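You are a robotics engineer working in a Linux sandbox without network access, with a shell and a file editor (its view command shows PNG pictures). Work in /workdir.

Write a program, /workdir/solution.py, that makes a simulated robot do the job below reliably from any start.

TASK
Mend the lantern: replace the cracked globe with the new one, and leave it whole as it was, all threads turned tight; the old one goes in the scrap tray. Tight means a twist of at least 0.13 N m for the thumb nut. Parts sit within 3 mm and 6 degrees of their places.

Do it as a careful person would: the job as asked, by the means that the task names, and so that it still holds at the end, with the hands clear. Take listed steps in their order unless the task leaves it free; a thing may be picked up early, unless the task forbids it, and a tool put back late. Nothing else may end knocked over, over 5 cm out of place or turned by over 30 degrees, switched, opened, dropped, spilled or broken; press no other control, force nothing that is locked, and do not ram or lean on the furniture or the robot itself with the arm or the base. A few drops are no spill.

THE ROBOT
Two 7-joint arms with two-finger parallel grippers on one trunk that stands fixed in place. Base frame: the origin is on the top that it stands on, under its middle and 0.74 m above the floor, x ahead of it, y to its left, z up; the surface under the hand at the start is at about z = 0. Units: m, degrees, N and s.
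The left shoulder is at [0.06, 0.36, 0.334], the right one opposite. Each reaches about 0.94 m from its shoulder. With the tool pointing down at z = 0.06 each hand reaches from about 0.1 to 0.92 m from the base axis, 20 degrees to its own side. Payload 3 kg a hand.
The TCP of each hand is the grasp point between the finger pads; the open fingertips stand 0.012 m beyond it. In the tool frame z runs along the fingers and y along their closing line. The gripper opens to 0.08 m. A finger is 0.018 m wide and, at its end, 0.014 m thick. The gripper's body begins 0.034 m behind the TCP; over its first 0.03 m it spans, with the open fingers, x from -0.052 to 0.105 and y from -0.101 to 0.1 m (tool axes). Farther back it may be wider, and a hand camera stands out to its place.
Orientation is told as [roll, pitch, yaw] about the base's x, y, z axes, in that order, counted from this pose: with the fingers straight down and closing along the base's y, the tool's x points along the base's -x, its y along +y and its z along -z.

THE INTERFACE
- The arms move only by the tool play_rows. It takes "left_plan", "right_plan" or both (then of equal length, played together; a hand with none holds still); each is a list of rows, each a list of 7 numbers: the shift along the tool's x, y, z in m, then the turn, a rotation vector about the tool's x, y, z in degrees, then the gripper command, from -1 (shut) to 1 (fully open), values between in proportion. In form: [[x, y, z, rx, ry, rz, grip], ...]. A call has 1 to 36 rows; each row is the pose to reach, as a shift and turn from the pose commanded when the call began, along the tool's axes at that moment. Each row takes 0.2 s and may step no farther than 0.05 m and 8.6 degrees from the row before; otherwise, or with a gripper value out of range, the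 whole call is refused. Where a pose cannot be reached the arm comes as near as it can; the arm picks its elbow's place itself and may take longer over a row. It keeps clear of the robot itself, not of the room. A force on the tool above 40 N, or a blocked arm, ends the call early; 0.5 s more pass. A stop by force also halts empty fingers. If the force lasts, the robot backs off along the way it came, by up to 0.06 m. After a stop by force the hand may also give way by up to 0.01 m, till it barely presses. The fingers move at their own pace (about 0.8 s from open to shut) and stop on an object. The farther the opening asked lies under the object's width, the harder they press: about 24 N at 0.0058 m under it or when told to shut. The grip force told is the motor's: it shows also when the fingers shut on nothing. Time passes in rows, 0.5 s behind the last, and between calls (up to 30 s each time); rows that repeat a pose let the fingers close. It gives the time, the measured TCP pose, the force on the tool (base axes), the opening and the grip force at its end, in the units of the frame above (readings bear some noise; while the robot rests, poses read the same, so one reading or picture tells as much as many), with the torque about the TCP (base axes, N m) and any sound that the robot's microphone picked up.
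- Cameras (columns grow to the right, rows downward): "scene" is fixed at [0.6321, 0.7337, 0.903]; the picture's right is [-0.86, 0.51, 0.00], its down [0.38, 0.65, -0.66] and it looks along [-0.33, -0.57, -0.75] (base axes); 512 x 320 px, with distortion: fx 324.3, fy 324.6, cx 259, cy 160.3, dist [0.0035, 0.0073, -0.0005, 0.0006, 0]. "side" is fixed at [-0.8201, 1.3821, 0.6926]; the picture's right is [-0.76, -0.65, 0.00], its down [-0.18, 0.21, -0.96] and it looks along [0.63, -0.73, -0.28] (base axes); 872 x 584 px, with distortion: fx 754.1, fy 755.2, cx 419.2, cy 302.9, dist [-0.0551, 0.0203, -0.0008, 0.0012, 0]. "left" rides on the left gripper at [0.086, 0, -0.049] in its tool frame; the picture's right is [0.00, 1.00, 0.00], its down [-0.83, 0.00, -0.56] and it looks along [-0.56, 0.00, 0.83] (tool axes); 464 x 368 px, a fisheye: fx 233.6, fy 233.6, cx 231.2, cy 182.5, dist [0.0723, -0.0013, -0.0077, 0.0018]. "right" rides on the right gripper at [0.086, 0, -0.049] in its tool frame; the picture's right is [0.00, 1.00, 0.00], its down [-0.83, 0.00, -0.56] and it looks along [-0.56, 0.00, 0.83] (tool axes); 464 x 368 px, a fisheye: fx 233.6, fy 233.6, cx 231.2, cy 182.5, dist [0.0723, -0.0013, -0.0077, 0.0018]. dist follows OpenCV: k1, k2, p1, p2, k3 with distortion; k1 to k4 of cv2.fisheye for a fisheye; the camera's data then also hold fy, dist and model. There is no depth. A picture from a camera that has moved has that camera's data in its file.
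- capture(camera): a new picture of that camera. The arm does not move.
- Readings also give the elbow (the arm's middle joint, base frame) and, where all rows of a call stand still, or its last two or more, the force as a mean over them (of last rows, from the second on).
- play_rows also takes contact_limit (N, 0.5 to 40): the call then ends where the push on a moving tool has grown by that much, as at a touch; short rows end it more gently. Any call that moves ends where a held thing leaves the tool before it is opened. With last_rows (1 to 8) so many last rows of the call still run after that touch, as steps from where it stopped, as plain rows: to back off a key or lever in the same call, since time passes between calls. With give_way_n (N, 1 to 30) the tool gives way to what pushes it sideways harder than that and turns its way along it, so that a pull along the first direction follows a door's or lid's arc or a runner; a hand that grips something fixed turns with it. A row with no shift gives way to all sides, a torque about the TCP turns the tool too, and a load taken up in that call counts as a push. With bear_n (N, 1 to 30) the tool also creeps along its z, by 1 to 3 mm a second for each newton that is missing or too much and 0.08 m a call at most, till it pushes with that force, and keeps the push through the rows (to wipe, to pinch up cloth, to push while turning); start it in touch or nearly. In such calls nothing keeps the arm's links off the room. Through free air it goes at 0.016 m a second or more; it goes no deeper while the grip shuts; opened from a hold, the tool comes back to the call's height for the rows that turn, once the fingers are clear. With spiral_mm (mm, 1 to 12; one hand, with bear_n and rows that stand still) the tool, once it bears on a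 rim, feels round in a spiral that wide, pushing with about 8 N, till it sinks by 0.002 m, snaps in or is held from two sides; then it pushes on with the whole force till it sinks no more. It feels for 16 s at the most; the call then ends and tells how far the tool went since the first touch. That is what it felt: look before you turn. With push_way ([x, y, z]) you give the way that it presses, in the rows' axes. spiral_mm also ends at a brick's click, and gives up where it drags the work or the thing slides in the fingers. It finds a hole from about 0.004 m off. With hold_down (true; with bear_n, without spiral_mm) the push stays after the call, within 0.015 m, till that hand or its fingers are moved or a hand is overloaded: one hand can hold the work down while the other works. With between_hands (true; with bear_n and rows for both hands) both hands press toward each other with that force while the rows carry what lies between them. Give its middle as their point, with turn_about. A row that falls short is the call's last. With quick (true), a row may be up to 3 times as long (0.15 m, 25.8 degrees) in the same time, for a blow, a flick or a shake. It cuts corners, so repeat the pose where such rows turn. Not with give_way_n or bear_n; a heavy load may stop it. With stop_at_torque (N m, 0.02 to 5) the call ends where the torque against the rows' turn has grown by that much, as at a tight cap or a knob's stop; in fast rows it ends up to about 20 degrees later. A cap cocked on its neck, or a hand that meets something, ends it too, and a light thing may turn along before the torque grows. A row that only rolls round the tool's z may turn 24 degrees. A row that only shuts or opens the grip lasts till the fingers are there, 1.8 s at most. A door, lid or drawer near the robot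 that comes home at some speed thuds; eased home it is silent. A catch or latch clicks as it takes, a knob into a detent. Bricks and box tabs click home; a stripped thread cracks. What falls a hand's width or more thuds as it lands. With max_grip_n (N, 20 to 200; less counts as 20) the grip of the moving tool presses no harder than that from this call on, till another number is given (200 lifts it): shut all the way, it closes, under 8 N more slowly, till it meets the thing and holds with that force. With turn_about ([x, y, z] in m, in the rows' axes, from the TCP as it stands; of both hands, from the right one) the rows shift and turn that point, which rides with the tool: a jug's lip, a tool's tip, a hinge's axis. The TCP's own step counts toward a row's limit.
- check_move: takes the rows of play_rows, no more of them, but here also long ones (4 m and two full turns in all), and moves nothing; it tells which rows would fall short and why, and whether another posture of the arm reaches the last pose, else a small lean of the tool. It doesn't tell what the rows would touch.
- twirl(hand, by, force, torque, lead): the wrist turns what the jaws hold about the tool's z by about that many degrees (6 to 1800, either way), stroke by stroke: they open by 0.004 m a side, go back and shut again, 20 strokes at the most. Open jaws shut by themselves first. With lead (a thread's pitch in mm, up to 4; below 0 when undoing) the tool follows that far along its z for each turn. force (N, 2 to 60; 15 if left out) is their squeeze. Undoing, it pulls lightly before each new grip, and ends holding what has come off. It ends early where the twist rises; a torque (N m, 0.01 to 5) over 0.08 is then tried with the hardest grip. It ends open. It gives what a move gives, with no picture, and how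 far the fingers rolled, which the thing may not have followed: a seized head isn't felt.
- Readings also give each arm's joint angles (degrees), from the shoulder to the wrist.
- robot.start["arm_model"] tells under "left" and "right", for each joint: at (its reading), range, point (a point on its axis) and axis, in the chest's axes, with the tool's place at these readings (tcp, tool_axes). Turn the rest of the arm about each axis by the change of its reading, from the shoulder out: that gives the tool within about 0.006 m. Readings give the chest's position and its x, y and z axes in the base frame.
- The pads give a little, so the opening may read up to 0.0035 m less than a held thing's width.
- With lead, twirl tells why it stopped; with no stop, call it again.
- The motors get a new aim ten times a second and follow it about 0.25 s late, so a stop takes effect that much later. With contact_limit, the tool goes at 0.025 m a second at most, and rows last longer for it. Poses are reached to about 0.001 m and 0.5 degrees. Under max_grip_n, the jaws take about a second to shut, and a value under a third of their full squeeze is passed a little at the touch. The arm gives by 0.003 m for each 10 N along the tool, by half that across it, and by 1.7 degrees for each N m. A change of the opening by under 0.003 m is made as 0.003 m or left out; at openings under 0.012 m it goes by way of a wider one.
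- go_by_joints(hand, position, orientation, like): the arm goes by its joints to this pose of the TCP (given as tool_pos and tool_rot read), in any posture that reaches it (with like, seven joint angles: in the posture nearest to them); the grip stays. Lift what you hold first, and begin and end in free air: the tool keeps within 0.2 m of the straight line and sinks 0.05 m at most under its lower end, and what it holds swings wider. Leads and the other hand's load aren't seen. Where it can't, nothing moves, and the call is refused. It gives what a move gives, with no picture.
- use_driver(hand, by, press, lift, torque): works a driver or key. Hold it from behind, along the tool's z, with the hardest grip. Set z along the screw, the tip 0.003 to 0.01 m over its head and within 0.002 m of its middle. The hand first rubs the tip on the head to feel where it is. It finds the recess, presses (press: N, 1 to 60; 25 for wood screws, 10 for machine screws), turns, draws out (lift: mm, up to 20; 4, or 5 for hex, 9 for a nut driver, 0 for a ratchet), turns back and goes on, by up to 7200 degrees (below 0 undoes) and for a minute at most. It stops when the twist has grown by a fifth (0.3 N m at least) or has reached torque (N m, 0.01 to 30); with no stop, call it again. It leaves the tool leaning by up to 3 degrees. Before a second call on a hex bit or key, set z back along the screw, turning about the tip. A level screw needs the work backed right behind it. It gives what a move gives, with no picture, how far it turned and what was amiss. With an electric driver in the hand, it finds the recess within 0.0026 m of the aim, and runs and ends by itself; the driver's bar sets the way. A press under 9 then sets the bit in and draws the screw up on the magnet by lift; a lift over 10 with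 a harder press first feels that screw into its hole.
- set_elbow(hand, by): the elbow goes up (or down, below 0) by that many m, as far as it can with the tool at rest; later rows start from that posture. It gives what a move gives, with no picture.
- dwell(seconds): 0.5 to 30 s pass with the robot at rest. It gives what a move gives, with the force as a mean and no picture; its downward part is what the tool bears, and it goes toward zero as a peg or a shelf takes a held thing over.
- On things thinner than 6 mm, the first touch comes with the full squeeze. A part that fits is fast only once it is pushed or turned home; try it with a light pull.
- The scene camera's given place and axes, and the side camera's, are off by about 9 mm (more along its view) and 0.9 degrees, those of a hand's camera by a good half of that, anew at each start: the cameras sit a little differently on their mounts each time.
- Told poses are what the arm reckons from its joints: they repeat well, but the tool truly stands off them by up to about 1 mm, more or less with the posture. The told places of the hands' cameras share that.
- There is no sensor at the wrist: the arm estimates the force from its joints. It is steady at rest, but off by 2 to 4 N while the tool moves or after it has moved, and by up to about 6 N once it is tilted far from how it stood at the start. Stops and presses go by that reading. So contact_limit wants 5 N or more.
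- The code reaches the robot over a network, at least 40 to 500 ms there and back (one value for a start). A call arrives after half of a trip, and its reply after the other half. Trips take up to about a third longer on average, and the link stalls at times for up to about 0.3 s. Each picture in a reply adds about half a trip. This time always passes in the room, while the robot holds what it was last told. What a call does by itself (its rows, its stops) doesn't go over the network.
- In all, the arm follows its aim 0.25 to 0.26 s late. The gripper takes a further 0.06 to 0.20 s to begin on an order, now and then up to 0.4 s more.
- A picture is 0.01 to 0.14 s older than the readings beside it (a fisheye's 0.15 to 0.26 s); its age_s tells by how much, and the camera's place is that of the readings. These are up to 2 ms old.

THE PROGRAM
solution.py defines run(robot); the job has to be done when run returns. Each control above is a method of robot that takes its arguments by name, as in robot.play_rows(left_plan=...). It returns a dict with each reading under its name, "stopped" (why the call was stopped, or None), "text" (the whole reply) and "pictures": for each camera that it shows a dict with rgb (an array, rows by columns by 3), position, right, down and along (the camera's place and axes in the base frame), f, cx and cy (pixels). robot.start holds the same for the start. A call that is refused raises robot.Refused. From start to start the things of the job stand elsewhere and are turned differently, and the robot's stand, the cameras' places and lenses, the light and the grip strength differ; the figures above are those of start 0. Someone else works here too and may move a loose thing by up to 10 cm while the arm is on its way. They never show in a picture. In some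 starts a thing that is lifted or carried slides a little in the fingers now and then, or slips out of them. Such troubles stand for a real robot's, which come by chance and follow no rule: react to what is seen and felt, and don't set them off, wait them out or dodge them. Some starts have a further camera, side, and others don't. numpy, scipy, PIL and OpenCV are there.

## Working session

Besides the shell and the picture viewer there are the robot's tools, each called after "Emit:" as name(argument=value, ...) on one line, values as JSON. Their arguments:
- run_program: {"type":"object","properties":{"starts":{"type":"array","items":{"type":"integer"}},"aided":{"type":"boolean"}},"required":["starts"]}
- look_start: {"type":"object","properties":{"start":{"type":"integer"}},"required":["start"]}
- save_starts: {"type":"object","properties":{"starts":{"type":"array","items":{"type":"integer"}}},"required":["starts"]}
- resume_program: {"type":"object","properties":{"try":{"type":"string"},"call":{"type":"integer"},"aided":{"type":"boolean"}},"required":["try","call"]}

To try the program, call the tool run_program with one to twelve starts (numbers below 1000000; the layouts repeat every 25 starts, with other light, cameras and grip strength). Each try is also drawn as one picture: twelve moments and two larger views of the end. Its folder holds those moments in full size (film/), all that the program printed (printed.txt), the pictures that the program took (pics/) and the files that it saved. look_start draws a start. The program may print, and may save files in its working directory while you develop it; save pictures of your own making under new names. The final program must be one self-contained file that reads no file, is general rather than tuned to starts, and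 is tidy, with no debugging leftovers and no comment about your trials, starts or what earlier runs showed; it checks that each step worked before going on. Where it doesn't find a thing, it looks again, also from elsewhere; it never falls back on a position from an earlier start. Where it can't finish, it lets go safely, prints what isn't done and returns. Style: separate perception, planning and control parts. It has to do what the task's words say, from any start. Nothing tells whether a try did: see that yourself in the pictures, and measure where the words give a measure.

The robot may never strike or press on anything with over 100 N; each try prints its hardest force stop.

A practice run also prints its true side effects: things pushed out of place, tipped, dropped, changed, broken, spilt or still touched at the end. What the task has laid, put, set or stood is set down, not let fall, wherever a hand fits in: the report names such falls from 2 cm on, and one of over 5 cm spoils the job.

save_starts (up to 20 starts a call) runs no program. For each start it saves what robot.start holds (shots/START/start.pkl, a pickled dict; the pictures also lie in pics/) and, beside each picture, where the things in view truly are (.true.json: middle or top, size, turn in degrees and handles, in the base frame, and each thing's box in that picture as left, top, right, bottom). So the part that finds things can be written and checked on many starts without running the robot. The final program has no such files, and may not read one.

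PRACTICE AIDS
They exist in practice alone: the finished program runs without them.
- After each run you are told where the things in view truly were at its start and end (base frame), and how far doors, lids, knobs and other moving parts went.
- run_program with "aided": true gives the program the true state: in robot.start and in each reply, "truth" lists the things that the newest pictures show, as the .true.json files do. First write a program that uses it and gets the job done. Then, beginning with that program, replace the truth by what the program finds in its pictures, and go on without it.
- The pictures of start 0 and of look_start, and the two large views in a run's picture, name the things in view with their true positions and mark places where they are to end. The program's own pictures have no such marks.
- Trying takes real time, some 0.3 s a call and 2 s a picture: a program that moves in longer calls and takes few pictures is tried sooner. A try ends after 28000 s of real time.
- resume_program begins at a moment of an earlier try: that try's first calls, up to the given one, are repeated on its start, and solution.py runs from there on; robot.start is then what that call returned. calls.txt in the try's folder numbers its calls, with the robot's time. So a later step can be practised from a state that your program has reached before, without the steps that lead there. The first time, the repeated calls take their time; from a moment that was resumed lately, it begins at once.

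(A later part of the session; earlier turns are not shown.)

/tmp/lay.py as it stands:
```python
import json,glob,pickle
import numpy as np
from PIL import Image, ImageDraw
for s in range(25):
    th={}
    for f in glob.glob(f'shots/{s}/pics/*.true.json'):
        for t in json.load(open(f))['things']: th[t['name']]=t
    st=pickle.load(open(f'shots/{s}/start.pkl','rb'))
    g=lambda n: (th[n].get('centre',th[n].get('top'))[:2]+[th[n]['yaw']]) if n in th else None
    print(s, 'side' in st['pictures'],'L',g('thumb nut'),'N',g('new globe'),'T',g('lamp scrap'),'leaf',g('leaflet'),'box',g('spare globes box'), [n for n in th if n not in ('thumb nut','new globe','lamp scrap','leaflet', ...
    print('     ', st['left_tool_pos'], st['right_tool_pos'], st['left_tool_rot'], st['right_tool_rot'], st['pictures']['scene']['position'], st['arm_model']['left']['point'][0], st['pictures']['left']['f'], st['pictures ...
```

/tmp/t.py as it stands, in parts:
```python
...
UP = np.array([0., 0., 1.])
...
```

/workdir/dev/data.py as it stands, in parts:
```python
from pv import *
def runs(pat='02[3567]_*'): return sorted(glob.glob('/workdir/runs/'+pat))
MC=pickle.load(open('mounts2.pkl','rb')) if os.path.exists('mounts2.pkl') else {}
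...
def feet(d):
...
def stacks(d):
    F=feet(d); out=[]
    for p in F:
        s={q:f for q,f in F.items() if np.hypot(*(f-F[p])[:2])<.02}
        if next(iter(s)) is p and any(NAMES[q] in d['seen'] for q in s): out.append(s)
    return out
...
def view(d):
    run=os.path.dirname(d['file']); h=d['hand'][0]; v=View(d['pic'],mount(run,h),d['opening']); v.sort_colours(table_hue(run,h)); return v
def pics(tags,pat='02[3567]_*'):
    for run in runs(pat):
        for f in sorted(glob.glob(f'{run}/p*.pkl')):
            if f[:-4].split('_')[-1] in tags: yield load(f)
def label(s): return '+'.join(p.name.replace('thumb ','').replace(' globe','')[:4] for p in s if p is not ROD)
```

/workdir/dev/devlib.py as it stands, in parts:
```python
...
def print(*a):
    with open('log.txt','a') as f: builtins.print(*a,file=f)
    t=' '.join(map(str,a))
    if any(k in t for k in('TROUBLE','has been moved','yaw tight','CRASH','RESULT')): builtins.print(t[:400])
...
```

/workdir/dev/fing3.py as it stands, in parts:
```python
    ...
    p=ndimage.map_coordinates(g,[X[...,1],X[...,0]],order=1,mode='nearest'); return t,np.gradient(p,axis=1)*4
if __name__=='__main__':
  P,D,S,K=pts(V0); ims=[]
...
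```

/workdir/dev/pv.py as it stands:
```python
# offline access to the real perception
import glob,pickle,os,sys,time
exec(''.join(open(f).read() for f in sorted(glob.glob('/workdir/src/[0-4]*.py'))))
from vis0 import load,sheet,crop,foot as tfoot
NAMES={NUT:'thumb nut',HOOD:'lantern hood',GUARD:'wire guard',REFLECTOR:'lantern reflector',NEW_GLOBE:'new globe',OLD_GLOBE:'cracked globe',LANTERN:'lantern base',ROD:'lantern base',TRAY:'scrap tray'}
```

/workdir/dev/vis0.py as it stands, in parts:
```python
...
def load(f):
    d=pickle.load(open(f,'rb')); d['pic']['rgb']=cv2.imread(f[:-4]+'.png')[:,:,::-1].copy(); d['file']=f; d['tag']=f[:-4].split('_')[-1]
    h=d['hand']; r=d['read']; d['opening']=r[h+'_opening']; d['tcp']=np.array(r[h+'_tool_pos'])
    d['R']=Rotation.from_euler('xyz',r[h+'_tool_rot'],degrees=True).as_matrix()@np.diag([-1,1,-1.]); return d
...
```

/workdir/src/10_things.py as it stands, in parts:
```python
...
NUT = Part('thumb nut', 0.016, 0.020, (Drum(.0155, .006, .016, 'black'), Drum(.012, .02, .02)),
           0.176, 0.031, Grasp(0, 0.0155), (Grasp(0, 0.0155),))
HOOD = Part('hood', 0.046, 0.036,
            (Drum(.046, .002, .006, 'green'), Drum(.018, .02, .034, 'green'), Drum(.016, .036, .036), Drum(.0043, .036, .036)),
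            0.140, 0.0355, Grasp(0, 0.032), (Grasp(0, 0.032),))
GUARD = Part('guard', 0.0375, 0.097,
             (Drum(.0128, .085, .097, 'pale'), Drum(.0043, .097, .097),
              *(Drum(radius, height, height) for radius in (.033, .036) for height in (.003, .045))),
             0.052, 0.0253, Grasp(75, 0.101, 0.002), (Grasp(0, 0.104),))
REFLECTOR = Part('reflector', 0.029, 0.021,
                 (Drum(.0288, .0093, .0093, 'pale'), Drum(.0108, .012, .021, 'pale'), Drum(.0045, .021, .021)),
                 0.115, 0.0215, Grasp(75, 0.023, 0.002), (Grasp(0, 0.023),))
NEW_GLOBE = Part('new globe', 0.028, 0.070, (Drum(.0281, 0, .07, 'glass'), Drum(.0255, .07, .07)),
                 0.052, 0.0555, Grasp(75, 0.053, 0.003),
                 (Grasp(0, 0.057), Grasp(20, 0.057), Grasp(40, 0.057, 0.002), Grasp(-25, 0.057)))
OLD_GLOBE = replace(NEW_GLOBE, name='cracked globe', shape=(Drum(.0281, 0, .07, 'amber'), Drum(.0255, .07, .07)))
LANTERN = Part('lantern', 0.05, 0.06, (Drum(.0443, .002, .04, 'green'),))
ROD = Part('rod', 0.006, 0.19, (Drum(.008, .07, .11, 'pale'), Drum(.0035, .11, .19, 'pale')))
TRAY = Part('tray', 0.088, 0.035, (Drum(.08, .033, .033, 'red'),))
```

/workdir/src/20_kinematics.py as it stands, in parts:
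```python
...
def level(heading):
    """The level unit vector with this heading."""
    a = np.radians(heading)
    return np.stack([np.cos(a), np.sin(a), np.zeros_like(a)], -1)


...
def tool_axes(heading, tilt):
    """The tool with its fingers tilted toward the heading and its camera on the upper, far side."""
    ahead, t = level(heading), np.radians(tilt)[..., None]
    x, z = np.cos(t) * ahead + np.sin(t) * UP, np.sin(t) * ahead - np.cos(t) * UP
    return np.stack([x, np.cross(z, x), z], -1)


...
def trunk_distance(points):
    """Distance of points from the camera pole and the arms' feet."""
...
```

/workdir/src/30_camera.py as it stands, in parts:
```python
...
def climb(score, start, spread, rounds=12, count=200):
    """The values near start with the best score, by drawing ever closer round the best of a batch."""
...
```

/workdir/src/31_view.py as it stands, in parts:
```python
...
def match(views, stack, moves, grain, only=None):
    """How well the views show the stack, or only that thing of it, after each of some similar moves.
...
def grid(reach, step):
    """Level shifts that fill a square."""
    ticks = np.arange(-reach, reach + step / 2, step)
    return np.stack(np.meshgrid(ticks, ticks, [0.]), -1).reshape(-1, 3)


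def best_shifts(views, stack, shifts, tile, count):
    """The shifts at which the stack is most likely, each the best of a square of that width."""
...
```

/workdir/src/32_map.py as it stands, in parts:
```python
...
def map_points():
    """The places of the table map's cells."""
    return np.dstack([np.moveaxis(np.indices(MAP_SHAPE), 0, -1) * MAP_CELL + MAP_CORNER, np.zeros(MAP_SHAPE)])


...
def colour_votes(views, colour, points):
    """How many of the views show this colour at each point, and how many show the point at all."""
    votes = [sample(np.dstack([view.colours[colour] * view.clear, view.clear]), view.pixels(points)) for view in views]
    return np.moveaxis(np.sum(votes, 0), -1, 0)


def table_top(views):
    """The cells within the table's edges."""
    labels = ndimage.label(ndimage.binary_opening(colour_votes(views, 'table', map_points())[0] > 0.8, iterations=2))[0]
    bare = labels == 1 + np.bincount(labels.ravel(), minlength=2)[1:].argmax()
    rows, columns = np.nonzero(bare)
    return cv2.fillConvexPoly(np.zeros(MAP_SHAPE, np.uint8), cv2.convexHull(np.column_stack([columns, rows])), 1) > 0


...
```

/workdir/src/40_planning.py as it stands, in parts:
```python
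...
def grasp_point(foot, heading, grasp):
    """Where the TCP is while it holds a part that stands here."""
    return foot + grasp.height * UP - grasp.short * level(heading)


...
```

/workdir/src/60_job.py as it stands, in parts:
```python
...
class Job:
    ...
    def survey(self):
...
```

View /workdir/pics/m.png

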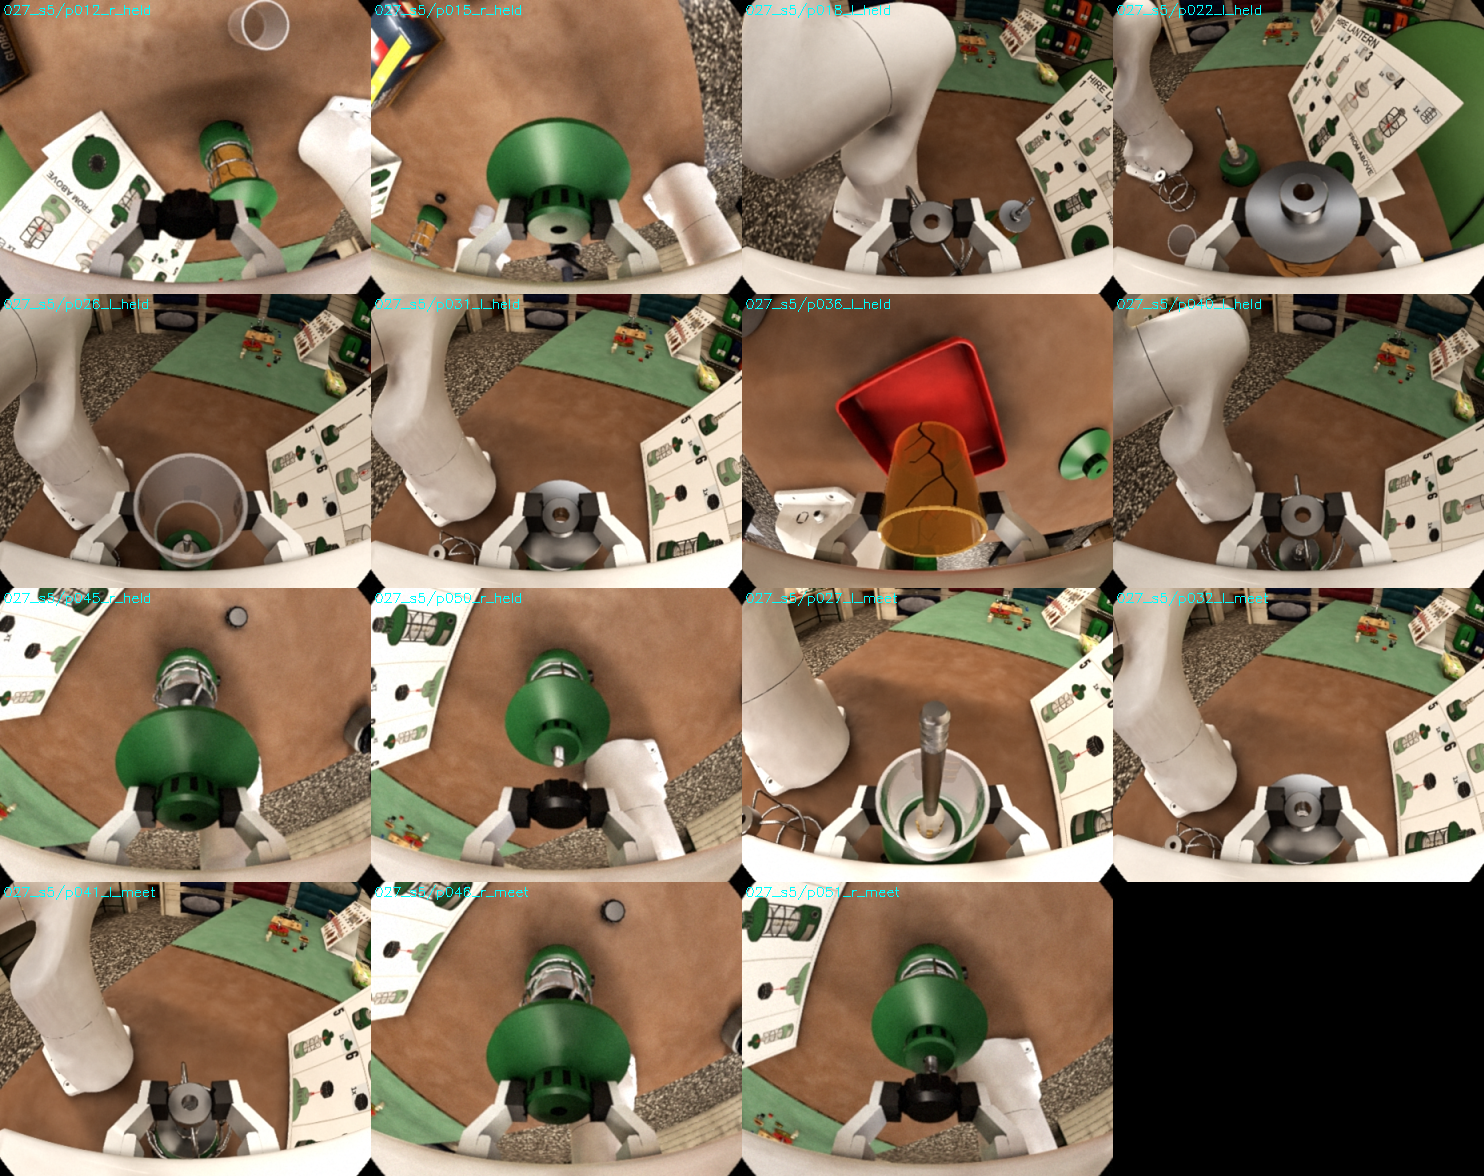

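View /workdir/start0/pics/000_scene.png

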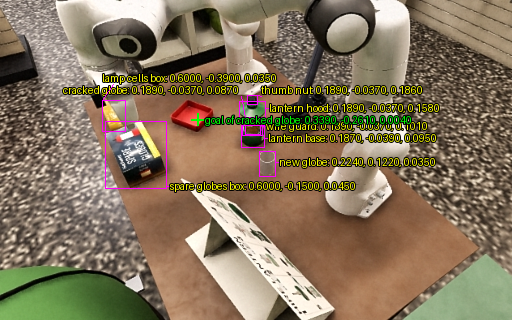

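```bash
cd /workdir && grep -H '!!' runs/02[3-7]*/log.txt | cut -c6-150 | head -70; cat dev/t_shape.py
```

```text
027_start10/log.txt:   !! p026_r_held held off [ 1. -0.  0.] tilt 4 seen True
027_start10/log.txt:   !! p045_r_held held off [-0. -0. -8.] tilt 0 seen True
027_start13/log.txt:   !! p016_r_left hood off [ 545.  259. -732.] tilt 133 seen True
027_start14/log.txt:   !! p044_r_look hood off [-48.  42.   0.] tilt 0 seen True
027_start15/log.txt:   !! p012_r_held held off [3. 1. 0.] tilt 0 seen True
027_start15/log.txt:   !! p016_r_left hood off [  12.  -37. -740.] tilt 0 seen True
027_start15/log.txt:   !! p022_r_held held off [-4.  2. -9.] tilt 0 seen True
027_start15/log.txt:   !! p043_r_entry hood off [   0.    0. -740.] tilt 0 seen True
027_start15/log.txt:   !! p044_r_look hood off [   0.    0. -740.] tilt 0 seen True
027_start5/log.txt:   !! p022_l_held held off [-0. -2. -5.] tilt 7 seen True
027_start6/log.txt:   !! p012_r_held held off [ 0.  0. -4.] tilt 0 seen True
027_start6/log.txt:   !! p035_l_held held off [ 0. -0. -0.] tilt 2 seen True
from data import *
import collections
D=[]; Z=collections.defaultdict(list)
for d in pics(('look','left'),'02[367]_*'):
    v=view(d); ss=stacks(d); aim=v.tcp+.04*v.tool_axes[:,2]
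    s=min(ss,key=lambda s:np.hypot(*(next(iter(s.values()))-aim)[:2]))
    if np.hypot(*(next(iter(s.values()))-aim)[:2])>.05: continue
    key=os.path.dirname(d['file'])[-11:]+d['hand'][0]
    G=grid(.008,.002); b=G[match([v],s,G,'coarse')[0].argmax()]
    b=climb(lambda X:match([v],s,X,'fine')[0],b,[.0012,.0012,.002],8,100)
    D.append((v,s,b,key))
    if LANTERN in s or HOOD in s or REFLECTOR in s: Z[key].append(b)
for k,e in Z.items(): print(k,len(e),(np.mean(e,0)*1e3).round(1),(np.std(e,0)*1e3).round(1))
for lab in sorted({label(x[1]) for x in D}):
    e=np.array([b-np.median(Z[k],0) for v,s,b,k in D if label(s)==lab and len(Z[k])>3])*1e3
    if len(e): print(lab,len(e),e.mean(0).round(1),e.std(0).round(1))
# ring scans
ims=[]
for p,(r0,r1,z0,z1) in {NUT:(.008,.019,-.002,.024),HOOD:(.002,.05,-.002,.04),GUARD:(.002,.042,-.002,.1),REFLECTOR:(.002,.032,0,.025),NEW_GLOBE:(.022,.032,-.003,.075),LANTERN:(.03,.048,-.002,.06),ROD:(.002,.011,.1,.195)}.items():
    rs=np.arange(r0,r1,.00025); zs=np.arange(z0,z1,.0005); S=np.zeros((len(zs),len(rs))); n=0
    for v,s,b,k in D:
        if p not in s or len(Z[k])<4 or (p in(NUT,HOOD,GUARD,NEW_GLOBE) and len(s)>1) or (p is REFLECTOR and GUARD in s) or (p is ROD and HOOD in s): continue
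        f=s[p]+(b if p is not NUT else np.median(Z[k],0)); a=np.arange(0,360,12.); P=f+rs[None,:,None,None]*level(a)+zs[:,None,None,None]*UP
        U=v.pixels(P); x,y=np.moveaxis(v.pixels(P+.001*level(a+90))-U,-1,0); dr=np.stack([y*y-x*x,-2*x*y],-1)/(x*x+y*y)[...,None]
        S+=(sample(v.edges['fine'],U.reshape(len(zs),-1,2)).reshape(U.shape)*dr).sum(-1).mean(-1); n+=1
    S/=n; pk=np.argwhere((S==ndimage.maximum_filter(S,(7,7)))&(S>.18)); print(p.name,n,[(round(rs[j]*1e3,2).item(),round(zs[i]*1e3,1).item(),round(S[i,j],2).item()) for i,j in pk])
```

```bash
cd /workdir/dev && cat > t_held.py <<'EOF'
from data import *
PARTS={p.name:p for p in NAMES}
def cases(tags=('held',),pat='02[3567]_*'):
    for d in pics(tags,pat):
        nm=d['meta'].get('part') if 'meta' in d else None
        if nm is None: continue
        p=PARTS[nm]; v=view(d); A=v.tool_axes; hd=np.degrees(np.arctan2(A[0,1],-A[1,1])); tilt=np.degrees(np.arctan2(A[2,0],-A[2,2]))
        g=min((p.fit,)+p.loose,key=lambda g:abs(g.tilt-tilt)); foot=v.tcp-grasp_point(0,hd,g); s={p:foot}
        t=d['truth'][NAMES[p]]; tr=d['truth'].get(NAMES[REFLECTOR])
        if p is OLD_GLOBE and g.tilt>60 and np.linalg.norm(np.subtract(tr['centre'],t['centre']))<.06: s[REFLECTOR]=foot+.063*UP
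        e=np.array(t['centre'])-p.height/2*UP-foot
        yield d,v,p,s,hd,np.array([e@level(hd),e@level(hd+90),e[2]]),t['tilt']
def fit(v,s,hd,prior=np.array([.002,.002,.008,.12]),w=.01):
    B=np.zeros((4,6)); B[0,:3],B[1,:3],B[2,2],B[3,3:]=level(hd),level(hd+90),1,level(hd+90)
    sc=lambda X,g: match([v],s,X@B,g)-w*np.square(X/prior).sum(1)
    G=np.stack(np.meshgrid([-.003,0,.003],[0.],np.arange(-.014,.005,.002),np.radians([-12,-6,0,6,12])),-1).reshape(-1,4)
    b=G[sc(G,'coarse').argmax()]
    b=climb(lambda X:sc(X,'fine'),b,[.0012,.001,.0015,.04],10,120)
    return b,b@B,match([v],s,(b@B)[None],'fine')[0]
if __name__=='__main__':
    R={}
    for d,v,p,s,hd,e,tl in cases():
        t=time.time(); b,m,q=fit(v,s,hd); t=time.time()-t
        c=s[p]+p.height/2*UP; c2=v.tcp+Rotation.from_rotvec(m[3:]).apply(c+m[:3]-v.tcp)-c
        est=np.array([c2@level(hd),c2@level(hd+90),c2[2]])
        R.setdefault(label(s)+str(round(np.degrees(np.arctan2(v.tool_axes[2,0],-v.tool_axes[2,2]))/25)*25),[]).append((*((est-e)*1e3),np.degrees(b[3]),q,tl,np.linalg.norm(e)*1e3))
        if tl or np.linalg.norm(e)>.0025: print(d['file'][14:-4],label(s),'true',(e*1e3).round(1),tl,'est',(est*1e3).round(1),np.degrees(b[3]).round(1),round(q,2),round(t,2))
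    for k,r in R.items():
        r=np.array(r); r=r[r[:,5]==0]; print(f'{k:14s}',len(r),'mean',r[:,:4].mean(0).round(1),'sd',r[:,:4].std(0).round(1),'max',abs(r[:,:4]).max(0).round(1),'q',np.percentile(r[:,4],[0,10,50]).round(2))
EOF
python3 t_held.py
```

```text
023_start0/p031_r_held refl true [2.3 2.1 0.8] 0 est [ 0.3 -0.1  1.3] 0.5 0.94 0.04
023_start2/p012_l_held nut true [-1.4  1.4  1.8] 0 est [ 0.6 -0.   0.4] -1.3 0.6 0.03
023_start2/p036_r_held crac true [3.  0.2 0.8] 0 est [-0.7 -0.3  0.6] 2.6 0.74 0.08
023_start2/p040_r_held guar true [-1.1  1.2 -3.7] 1 est [-2.5 -0.3 -6. ] 0.9 0.49 0.07
023_start2/p050_l_held nut true [-3.6  0.8  1.9] 0 est [ 0.6 -0.1  0.6] -1.2 0.49 0.03
023_start3/p012_r_held nut true [ 1.7  0.5 -4.3] 0 est [ 1.5 -0.1 -2.9] -0.7 0.57 0.03
023_start3/p050_r_held nut true [ 0.5  0.5 -2.9] 0 est [ 1.2  0.2 -1.4] -0.1 0.6 0.03
026_start4/p026_r_held new true [-2.5 -1.   0.4] 0 est [-1.3  0.1 -0.4] -0.3 0.64 0.07
027_start1/p018_r_held guar true [ 2.2 -1.4  1.2] 0 est [0.  0.1 0.2] 0.0 0.65 0.06
027_start10/p026_r_held new true [-1.5 -0.7  0.7] 4 est [-2.8 -0.5  1.3] 6.0 0.36 0.07
027_start10/p045_r_held hood true [-1.4  0.7 -7.3] 0 est [ 0.3 -0.1 -6.9] -0.2 0.85 0.07
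027_start14/p018_l_held guar true [-2.1  0.1  1.3] 1 est [-0.5  0.4 -0.9] 1.5 0.59 0.06
027_start15/p022_r_held crac+refl true [ 5.5  1.3 -8.8] 0 est [ 4.3 -0.3 -7.2] 0.6 0.62 0.07
027_start5/p022_l_held crac+refl true [-0.6 -0.7 -3.8] 7 est [-3.6  0.2 -2.4] 6.5 0.7 0.07
027_start6/p012_r_held nut true [ 0.9  0.2 -4.5] 0 est [ 0.7  0.1 -3.5] -0.6 0.6 0.03
027_start6/p022_l_held crac+refl true [ 1.  -0.2 -0.7] 1 est [ 0.2  0.4 -1.3] -1.0 0.74 0.06
027_start6/p035_l_held refl true [-0.  -0.7  0.4] 2 est [-0.6  0.3  0.2] 3.4 0.84 0.04
nut0           20 mean [ 0.8 -0.4  0.5  0.4] sd [1.6 0.9 1.2 2.6] max [4.2 2.1 3.1 9.4] q [0.35 0.48 0.57]
hood0          20 mean [0.7 0.2 0.6 0.1] sd [1.1 0.9 0.8 0.3] max [2.3 1.6 1.6 0.5] q [0.62 0.7  0.78]
guar75         21 mean [-0.7  0.3 -1.   0.5] sd [0.9 1.  1.4 0.3] max [2.1 1.8 4.9 0.9] q [0.42 0.52 0.6 ]
crac+refl75    10 mean [-1.2 -0.6  0.8 -0.2] sd [0.8 0.9 0.5 0.7] max [2.8 2.  1.6 1.3] q [0.47 0.52 0.59]
new75          10 mean [-0.6 -0.  -0.5  0. ] sd [1.2 0.9 0.4 0.9] max [2.3 1.9 1.  2.7] q [0.38 0.61 0.81]
refl75         10 mean [-0.9  0.2  0.9  0.2] sd [1.1 1.  0.8 1.1] max [2.4 2.1 2.3 2.6] q [0.69 0.7  0.82]
crac50         4 mean [-2.3 -0.3 -0.9  2.1] sd [0.8 0.5 0.5 0.4] max [3.7 0.7 1.7 2.6] q [0.74 0.76 0.83]
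crac0          5 mean [-1.   0.3  0.   0.1] sd [0.3 0.9 0.3 0.1] max [1.3 1.8 0.4 0.2] q [0.79 0.83 0.88]
crac-25        2 mean [ 0.6  0.4 -0.6 -0.1] sd [0.2 1.  0.1 0.3] max [0.8 1.4 0.7 0.4] q [0.45 0.47 0.55]
new0           1 mean [ 0.3 -2.1  1.   0.4] sd [0. 0. 0. 0.] max [0.3 2.1 1.  0.4] q [0.82 0.82 0.82]
new-25         1 mean [-1.6  0.2  1.5  3.3] sd [0. 0. 0. 0.] max [1.6 0.2 1.5 3.3] q [0.55 0.55 0.55]
```

```bash
cd /workdir/dev && cat > t_find.py <<'EOF'
from data import *
R=[];PR={}
ORDER=[LANTERN,ROD,OLD_GLOBE,REFLECTOR,GUARD,HOOD,NUT]
def refine(v,s,b):
    sc=lambda X: match([v],s,X,'fine')-.01*np.square(X[:,2]/.002)
    b=climb(sc,b,[.0015,.0015,.001],8,80); return b,match([v],s,b[None],'fine')[0]
for d in pics(('look','left','entry'),'02[367]_*'):
    v=view(d); ss=stacks(d)
    if not ss: continue
    aim=v.tcp+.04*v.tool_axes[:,2]
    s=min(ss,key=lambda s:np.hypot(*(next(iter(s.values()))-aim)[:2])); f0=next(iter(s.values()))
    if np.hypot(*(f0-aim)[:2])>.05 or f0[2]<-.1: continue
    t=time.time()
    G=grid(.13,.004)+[.0013,-.0017,0]
    for q,f in feet(d).items():
        if q not in s: G=G[np.linalg.norm((f0+G-f)[:,:2],axis=1)>q.radius+.01]
    c=[refine(v,s,b) for b in best_shifts([v],s,G,.04,4)]; t=time.time()-t
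    tr=[x for x in c if np.linalg.norm(x[0])<.008]; fa=[x[1] for x in c if np.linalg.norm(x[0])>.015]
    mid=[x for x in c if .008<=np.linalg.norm(x[0])<=.015]
    if not tr: print('MISS',d['file'][14:],label(s),[((x[0]*1e3).round(),round(x[1],2)) for x in c]); continue
    b,q=max(tr,key=lambda x:x[1]); R.append((label(s),d['tag'],d['file'],b*1e3,q,max(fa+[0]),t,max([x[1] for x in mid]+[0])))
    for p in s:
        if len(s)>1 and p is not ROD: PR.setdefault((label(s),p.name,True),[]).append(match([v],s,b[None],'fine',p)[0])
    nxt=None
    if LANTERN in s and NUT not in s: nxt=HOOD if GUARD in s and HOOD not in s else NUT if HOOD in s else GUARD if REFLECTOR in s else REFLECTOR if len(s)>2 else NEW_GLOBE
    if nxt: s2=s|{nxt:s[LANTERN]+nxt.seat*UP}
    elif len(s)==1 and OLD_GLOBE in s: nxt=REFLECTOR; s2=s|{nxt:f0+.063*UP}
    if nxt:
        b2=refine(v,s2,b)[0]; PR.setdefault((label(s2),nxt.name,False),[]).append(match([v],s2,b2[None],'fine',nxt)[0])
pickle.dump((R,PR),open('find.pkl','wb'))
for k in sorted({r[0] for r in R}):
    r=[x for x in R if x[0]==k]; E=np.array([x[3] for x in r]); A=np.array([x[4:8] for x in r])
    print(f'{k:32s}',len(r),'sd',E.std(0).round(1),'true',np.percentile(A[:,0],[0,10,50]).round(2),'false',np.percentile(A[:,1],[50,90,100]).round(2),'margin',(A[:,0]-A[:,1]).min().round(2),(A[:,0]-A[:,3]).min().round(2),'t',A[:,2].max().round(1))
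for k in sorted(PR): print(k,len(PR[k]),np.percentile(PR[k],[0,10,50,90,100]).round(2))
EOF
time python3 t_find.py
```

```text
crac                             22 sd [1.2 1.  0.6] true [0.59 0.66 0.81] false [0.18 0.26 0.35] margin 0.23 0.59 t 0.2
crac+tray                        11 sd [1.1 0.9 0.5] true [0.83 0.84 0.91] false [0.22 0.28 0.29] margin 0.63 0.62 t 0.2
guar                             35 sd [1.2 1.1 0.4] true [0.55 0.62 0.65] false [0.19 0.24 0.27] margin 0.34 0.55 t 0.2
guar+refl+crac+lant              13 sd [1.  1.2 0.4] true [0.45 0.48 0.5 ] false [0.22 0.25 0.27] margin 0.21 0.19 t 0.5
guar+refl+new+lant               10 sd [0.7 1.1 0.5] true [0.47 0.49 0.55] false [0.18 0.22 0.23] margin 0.3 0.17 t 0.5
hood                             28 sd [1.  0.8 0.8] true [0.76 0.82 0.87] false [0.16 0.18 0.23] margin 0.53 0.61 t 0.3
hood+guar+refl+crac+lant         13 sd [1.  0.9 0.6] true [0.63 0.64 0.67] false [0.16 0.18 0.18] margin 0.45 0.43 t 0.6
hood+guar+refl+new+lant          7 sd [0.7 0.7 0.8] true [0.63 0.64 0.68] false [0.16 0.17 0.18] margin 0.45 0.63 t 0.7
new                              28 sd [1.4 1.4 0.6] true [0.42 0.47 0.61] false [0.2  0.25 0.28] margin 0.2 0.42 t 0.2
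new+lant                         11 sd [1.  1.3 0.5] true [0.43 0.43 0.47] false [0.19 0.22 0.22] margin 0.22 0.19 t 0.4
nut                              27 sd [1.5 1.2 0.8] true [0.52 0.64 0.75] false [0.2  0.31 0.45] margin 0.23 0.52 t 0.1
nut+hood+guar+crac+lant          1 sd [0. 0. 0.] true [0.7 0.7 0.7] false [0.19 0.19 0.19] margin 0.51 0.7 t 0.5
nut+hood+guar+refl+crac+lant     15 sd [1.1 1.  0.6] true [0.61 0.66 0.68] false [0.16 0.18 0.19] margin 0.45 0.61 t 0.6
nut+hood+guar+refl+new+lant      4 sd [0.8 0.7 0.3] true [0.67 0.67 0.68] false [0.16 0.19 0.19] margin 0.48 0.67 t 0.6
refl+crac                        34 sd [1.4 1.6 0.7] true [0.59 0.62 0.7 ] false [0.17 0.2  0.24] margin 0.42 0.45 t 0.2
refl+crac+lant                   26 sd [1.3 1.3 0.5] true [0.53 0.55 0.6 ] false [0.22 0.26 0.29] margin 0.3 0.3 t 0.4
refl+new+lant                    11 sd [1.2 1.2 0.5] true [0.5  0.52 0.61] false [0.22 0.27 0.28] margin 0.27 0.31 t 0.4
('crac+refl', 'reflector', False) 22 [0.09 0.14 0.19 0.26 0.31]
('crac+tray', 'cracked globe', True) 11 [0.83 0.84 0.98 1.01 1.03]
('crac+tray', 'tray', True) 11 [0.73 0.74 0.79 0.96 1.  ]
('guar+refl+crac+lant', 'cracked globe', True) 13 [0.28 0.29 0.37 0.45 0.47]
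('guar+refl+crac+lant', 'guard', True) 13 [0.48 0.53 0.58 0.62 0.65]
('guar+refl+crac+lant', 'lantern', True) 13 [0.28 0.28 0.38 0.41 0.47]
('guar+refl+crac+lant', 'reflector', True) 13 [0.53 0.62 0.72 0.85 0.86]
('guar+refl+crac+lant+hood', 'hood', False) 13 [0.03 0.03 0.04 0.05 0.05]
('guar+refl+new+lant', 'guard', True) 10 [0.47 0.51 0.56 0.58 0.61]
('guar+refl+new+lant', 'lantern', True) 10 [0.28 0.32 0.36 0.43 0.43]
('guar+refl+new+lant', 'new globe', True) 10 [0.44 0.51 0.64 0.7  0.75]
('guar+refl+new+lant', 'reflector', True) 10 [0.56 0.58 0.66 0.73 0.82]
('guar+refl+new+lant+hood', 'hood', False) 10 [0.01 0.03 0.04 0.05 0.05]
('hood+guar+refl+crac+lant', 'cracked globe', True) 13 [0.11 0.16 0.25 0.31 0.33]
('hood+guar+refl+crac+lant', 'guard', True) 13 [0.27 0.29 0.31 0.33 0.35]
('hood+guar+refl+crac+lant', 'hood', True) 13 [0.71 0.73 0.77 0.8  0.81]
('hood+guar+refl+crac+lant', 'lantern', True) 13 [0.34 0.46 0.53 0.61 0.61]
('hood+guar+refl+crac+lant', 'reflector', True) 13 [0. 0. 0. 0. 0.]
('hood+guar+refl+crac+lant+nut', 'thumb nut', False) 13 [-0.05 -0.03 -0.01  0.01  0.01]
('hood+guar+refl+new+lant', 'guard', True) 7 [0.23 0.26 0.29 0.34 0.34]
('hood+guar+refl+new+lant', 'hood', True) 7 [0.74 0.75 0.77 0.79 0.8 ]
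('hood+guar+refl+new+lant', 'lantern', True) 7 [0.51 0.51 0.58 0.65 0.67]
('hood+guar+refl+new+lant', 'new globe', True) 7 [0.18 0.23 0.35 0.66 0.73]
('hood+guar+refl+new+lant', 'reflector', True) 7 [0. 0. 0. 0. 0.]
('hood+guar+refl+new+lant+nut', 'thumb nut', False) 7 [-0.07 -0.04 -0.02 -0.01 -0.  ]
('new+lant', 'lantern', True) 11 [0.42 0.44 0.49 0.56 0.59]
('new+lant', 'new globe', True) 11 [0.42 0.44 0.55 0.71 0.8 ]
('new+lant+refl', 'reflector', False) 11 [0.28 0.28 0.3  0.35 0.53]
('nut+hood+guar+crac+lant', 'cracked globe', True) 1 [0.09 0.09 0.09 0.09 0.09]
('nut+hood+guar+crac+lant', 'guard', True) 1 [0.32 0.32 0.32 0.32 0.32]
('nut+hood+guar+crac+lant', 'hood', True) 1 [0.87 0.87 0.87 0.87 0.87]
('nut+hood+guar+crac+lant', 'lantern', True) 1 [0.63 0.63 0.63 0.63 0.63]
('nut+hood+guar+crac+lant', 'thumb nut', True) 1 [0.49 0.49 0.49 0.49 0.49]
('nut+hood+guar+refl+crac+lant', 'cracked globe', True) 15 [0.03 0.13 0.19 0.27 0.32]
('nut+hood+guar+refl+crac+lant', 'guard', True) 15 [0.25 0.27 0.3  0.32 0.35]
('nut+hood+guar+refl+crac+lant', 'hood', True) 15 [0.79 0.81 0.84 0.87 0.88]
('nut+hood+guar+refl+crac+lant', 'lantern', True) 15 [0.42 0.48 0.59 0.64 0.69]
('nut+hood+guar+refl+crac+lant', 'reflector', True) 15 [0. 0. 0. 0. 0.]
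('nut+hood+guar+refl+crac+lant', 'thumb nut', True) 15 [0.45 0.47 0.6  0.65 0.69]
('nut+hood+guar+refl+new+lant', 'guard', True) 4 [0.25 0.25 0.26 0.27 0.27]
('nut+hood+guar+refl+new+lant', 'hood', True) 4 [0.81 0.82 0.84 0.86 0.86]
('nut+hood+guar+refl+new+lant', 'lantern', True) 4 [0.57 0.58 0.62 0.66 0.66]
('nut+hood+guar+refl+new+lant', 'new globe', True) 4 [0.13 0.17 0.29 0.41 0.44]
('nut+hood+guar+refl+new+lant', 'reflector', True) 4 [0. 0. 0. 0. 0.]
('nut+hood+guar+refl+new+lant', 'thumb nut', True) 4 [0.54 0.56 0.62 0.63 0.64]
('refl+crac', 'cracked globe', True) 34 [0.32 0.35 0.56 0.7  0.83]
('refl+crac', 'reflector', True) 34 [0.63 0.71 0.79 0.88 0.9 ]
('refl+crac+lant', 'cracked globe', True) 26 [0.26 0.32 0.48 0.69 0.72]
('refl+crac+lant', 'lantern', True) 26 [0.44 0.47 0.58 0.64 0.66]
('refl+crac+lant', 'reflector', True) 26 [0.5  0.58 0.68 0.76 0.82]
('refl+crac+lant+guar', 'guard', False) 26 [0.16 0.19 0.24 0.32 0.39]
('refl+new+lant', 'lantern', True) 11 [0.52 0.52 0.6  0.66 0.67]
('refl+new+lant', 'new globe', True) 11 [0.32 0.32 0.44 0.65 0.7 ]
('refl+new+lant', 'reflector', True) 11 [0.51 0.52 0.69 0.73 0.76]
('refl+new+lant+guar', 'guard', False) 11 [0.18 0.21 0.24 0.28 0.29]
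real	1m33.105s
user	1m32.240s
sys	0m0.693s
```

```bash
cd /workdir && for r in runs/025_* runs/026_* runs/027_*; do echo "== $r"; grep -E 'stroke|yaw' $r/log.txt | awk '/stroke/{printf "%s:%s ", $2,$3; next}{print ""; print $0}' | cut -c1-260 | grep -v '^$'; done | sed 's/   yaw //' | head -120
```

```text
== runs/025_start10
== runs/025_start4
== runs/025_start5
== runs/025_start6
== runs/025_start7
== runs/025_start9
== runs/026_start4
before base -53.0 nut -53.0 rel 0.0 z 0.186 t 88.5
20:0.17 20:0.01 20:0.05 20:0.0 20:-0.01 
off base -51.0 nut 38.0 rel 89.0 z 0.198 t 342.7
on base -51.0 nut -36.0 rel 15.0 z 0.193 t 711.3
-18:-0.03 -18:-0.01 -18:0.09 -8:0.01 -8:-0.01 -18:-0.03 -18:0.08 -8:-0.04 -8:-0.01 -18:0.04 -18:0.05 -18:0.24 -8:0.19 -8:0.18 -8:0.24 
tight base -70.0 nut -84.0 rel 346.0 z 0.186 t 1020.8
== runs/027_start1
before base -98.0 nut -98.0 rel 0.0 z 0.186 t 95.2
20:0.15 20:-0.03 20:0.05 20:-0.03 20:0.0 
off base -97.0 nut -8.0 rel 89.0 z 0.198 t 326.5
== runs/027_start10
before base -153.0 nut -153.0 rel 0.0 z 0.186 t 92.0
20:0.26 20:0.12 20:0.0 20:0.09 20:-0.03 20:0.07 20:-0.01 20:0.02 
off base -148.0 nut 7.0 rel 155.0 z 0.199 t 363.9
on base -148.0 nut -6.0 rel 142.0 z 0.193 t 710.9
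-18:0.03 -18:0.02 -18:0.02 -18:-0.0 -18:-0.06 -18:0.02 -18:0.02 -18:-0.01 -18:0.05 -18:0.09 -8:0.1 -8:0.09 -8:0.03 -8:0.15 -8:0.11 -8:0.01 -8:0.06 
== runs/027_start11
before base -65.0 nut -65.0 rel 0.0 z 0.186 t 80.7
20:0.33 20:0.01 20:-0.02 
off base -65.0 nut -14.0 rel 51.0 z 0.198 t 320.1
== runs/027_start12
before base -134.0 nut -134.0 rel 0.0 z 0.186 t 90.0
20:0.08 20:0.18 20:-0.03 20:0.07 20:-0.01 20:-0.02 
off base -123.0 nut -30.0 rel 93.0 z 0.199 t 338.2
== runs/027_start13
before base -126.0 nut -126.0 rel 0.0 z 0.186 t 99.0
20:0.17 20:0.01 20:0.02 
off base -126.0 nut -74.0 rel 52.0 z 0.198 t 324.5
== runs/027_start14
before base -97.0 nut -97.0 rel 0.0 z 0.186 t 91.0
20:0.21 20:0.06 20:-0.03 20:0.03 
off base -87.0 nut -21.0 rel 66.0 z 0.198 t 328.1
== runs/027_start15
before base -103.0 nut -103.0 rel 0.0 z 0.186 t 84.9
20:0.16 20:0.04 20:-0.01 
off base -93.0 nut 45.0 rel 138.0 z 0.199 t 443.4
== runs/027_start5
before base -99.0 nut -99.0 rel 0.0 z 0.186 t 97.8
20:0.09 20:0.03 20:0.01 
off base -99.0 nut 13.0 rel 112.0 z 0.198 t 542.5
on base -99.0 nut -77.0 rel 22.0 z 0.193 t 888.0
-18:-0.06 -18:-0.02 -18:-0.01 -18:0.03 -18:0.01 -18:-0.0 -18:-0.02 -18:0.1 -8:0.12 -8:0.17 -8:0.18 
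tight base -101.0 nut -102.0 rel 359.0 z 0.186 t 1316.2
== runs/027_start6
before base -81.0 nut -81.0 rel 0.0 z 0.186 t 88.7
20:0.1 20:0.01 20:0.03 
off base -81.0 nut -15.0 rel 66.0 z 0.198 t 314.1
on base -81.0 nut -90.0 rel 351.0 z 0.193 t 666.6
-18:-0.02 -18:-0.0 -18:-0.0 -18:-0.01 -18:0.02 -18:0.02 -18:0.01 -18:0.01 -18:0.11 -8:0.15 -8:0.17 -8:0.26 
tight base -91.0 nut -121.0 rel 330.0 z 0.186 t 935.6
== runs/027_start7
before base -24.0 nut -24.0 rel 0.0 z 0.186 t 76.3
20:0.11 20:0.03 20:0.02 
== runs/027_start8
before base -79.0 nut -79.0 rel 0.0 z 0.186 t 111.5
20:0.23 20:0.06 20:0.1 20:0.0 20:0.01 
== runs/027_start9
before base -129.0 nut -129.0 rel 0.0 z 0.186 t 80.8
20:0.14 20:0.03 20:-0.01 
off base -125.0 nut -75.0 rel 50.0 z 0.198 t 306.4grep: runs/025_start10/log.txt: No such file or directory
grep: runs/025_start4/log.txt: No such file or directory
grep: runs/025_start5/log.txt: No such file or directory
grep: runs/025_start6/log.txt: No such file or directory
grep: runs/025_start7/log.txt: No such file or directory
grep: runs/025_start9/log.txt: No such file or directory
```

```bash
cd /workdir/dev && cat > t_paper.py <<'EOF'
from data import *
for run in runs('027_*')+runs('023_*')[:3]:
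    ds=[load(f) for f in sorted(glob.glob(run+'/p*survey.pkl'))]; views=[view(d) for d in ds]; F=feet(ds[-1]); F={p:F[p] for p in(LANTERN,TRAY,NEW_GLOBE)}
    top=table_top(views); ground=map_points()
    known = trunk_distance(ground) < 0.06
    for thing, foot in F.items(): known |= np.linalg.norm((ground - foot)[..., :2], axis=-1) < thing.radius + 0.04
    (bare, seen), white = colour_votes(views, 'table', ground), colour_votes(views, 'white', ground)[0]
    full = ndimage.binary_opening((bare < 0.7) & ~known, np.ones((3, 3)))
    paper = full & top & (trunk_distance(ground) > 0.15) & (ndimage.uniform_filter(white / (seen + 0.01), 5) > 0.4)
    L,n=ndimage.label(ndimage.binary_opening(paper,iterations=2))
    print(run[-11:],[(int((L==i).sum()),ground[L==i].mean(0)[:2].round(2).tolist()) for i in range(1,n+1)],ds[-1]['truth'].get('leaflet',{}).get('centre'))
EOF
python3 t_paper.py; cat lay.py lay2.py
```

```text
/027_start1 [(901, [0.53, 0.46]), (13, [0.68, -0.12])] [0.526, 0.433, 0.133]
027_start10 [(769, [0.58, 0.45]), (21, [0.68, -0.11])] [0.588, 0.44, 0.133]
027_start11 [(809, [0.56, 0.02]), (36, [0.7, -0.42]), (23, [0.72, -0.34])] [0.553, 0.024, 0.133]
027_start12 [(854, [0.52, 0.49])] [0.511, 0.472, 0.133]
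027_start13 [(845, [0.41, 0.43]), (23, [0.57, 0.02])] [0.409, 0.421, 0.133]
027_start14 [(832, [0.45, 0.39]), (18, [0.49, 0.62]), (23, [0.62, -0.18])] [0.444, 0.378, 0.133]
027_start15 [(839, [0.47, 0.33]), (48, [0.57, -0.04])] [0.467, 0.325, 0.133]
/027_start5 [(878, [0.52, 0.46]), (23, [0.69, 0.01])] [0.524, 0.435, 0.133]
/027_start6 [(963, [0.44, 0.59]), (13, [0.63, 0.0])] [0.437, 0.549, 0.133]
/027_start7 [(836, [0.57, 0.13]), (24, [0.71, -0.46])] [0.561, 0.131, 0.133]
/027_start8 [(908, [0.4, 0.57]), (13, [0.42, 0.83]), (18, [0.57, 0.01])] [0.407, 0.547, 0.133]
/027_start9 [(808, [0.41, 0.34]), (23, [0.57, -0.05])] [0.401, 0.332, 0.133]
/023_start0 [(860, [0.46, 0.44]), (13, [0.62, -0.17])] [0.454, 0.418, 0.133]
/023_start2 [(1012, [0.6, -0.13])] [0.573, -0.068, 0.133]
/023_start3 [(857, [0.43, 0.39]), (23, [0.57, -0.11])] [0.431, 0.377, 0.133]
import json,glob,pickle
def layout(s):
    T={}
    for f in glob.glob(f'/workdir/shots/{s}/pics/*.true.json'):
        for t in json.load(open(f))['things']: T[t['name']]=t
    if s==0: T['leaflet']={'centre':[0.454,0.418,0.133],'yaw':-81,'size':[0.42,0.193,0.265]}
    if 'spare globes box' not in T:
        c={7:[0.65,-0.35],11:[0.65,-0.4],15:[0.55,-0.05]}[s]; T['spare globes box']={'centre':c+[.045],'yaw':-89,'size':[.2,.13,.09]}
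    if 'lamp cells box' not in T:
        c=T['spare globes box']['centre']; T['lamp cells box']={'centre':[c[0],c[1]-.24,.035],'yaw':-92,'size':[.15,.08,.07]}
    return T
def true_heights(T):
    P=map_points(); H=np.zeros(MAP_SHAPE)
    for n in('leaflet','spare globes box','lamp cells box'):
        t=T[n]; a=np.radians(t['yaw']); d=P-t['centre'][:2]
        u=d@[np.cos(a),np.sin(a)]; v=d@[-np.sin(a),np.cos(a)]
        m=(abs(u)<t['size'][0]/2+.005)&(abs(v)<t['size'][1]/2+.005); H[m]=np.maximum(H[m],np.ceil(t['size'][2]/.02)*.02)
    H[(P[...,0]>0.72)|(abs(P[...,1])>0.8)|(P[...,0]<-0.22)]=0.28
    return H
def true_heights(T):
    P=map_points(); H=np.zeros(MAP_SHAPE)
    for n in('leaflet','spare globes box','lamp cells box'):
        t=T[n]; a=np.radians(t['yaw']); d=P-t['centre'][:2]
        u=d@[np.cos(a),np.sin(a)]; v=d@[-np.sin(a),np.cos(a)]
        m=(abs(u)<t['size'][0]/2+.005)&(abs(v)<t['size'][1]/2+.005); h=np.full(MAP_SHAPE,t['size'][2])
        if n=='leaflet': h=np.clip((v+.11)*2.2,0.02,.265)
        H[m]=np.maximum(H[m],np.ceil(h[m]/.02)*.02)
    H[(P[...,0]>0.72)|(abs(P[...,1])>0.8)|(P[...,0]<-0.22)]=0.28
    return H
```

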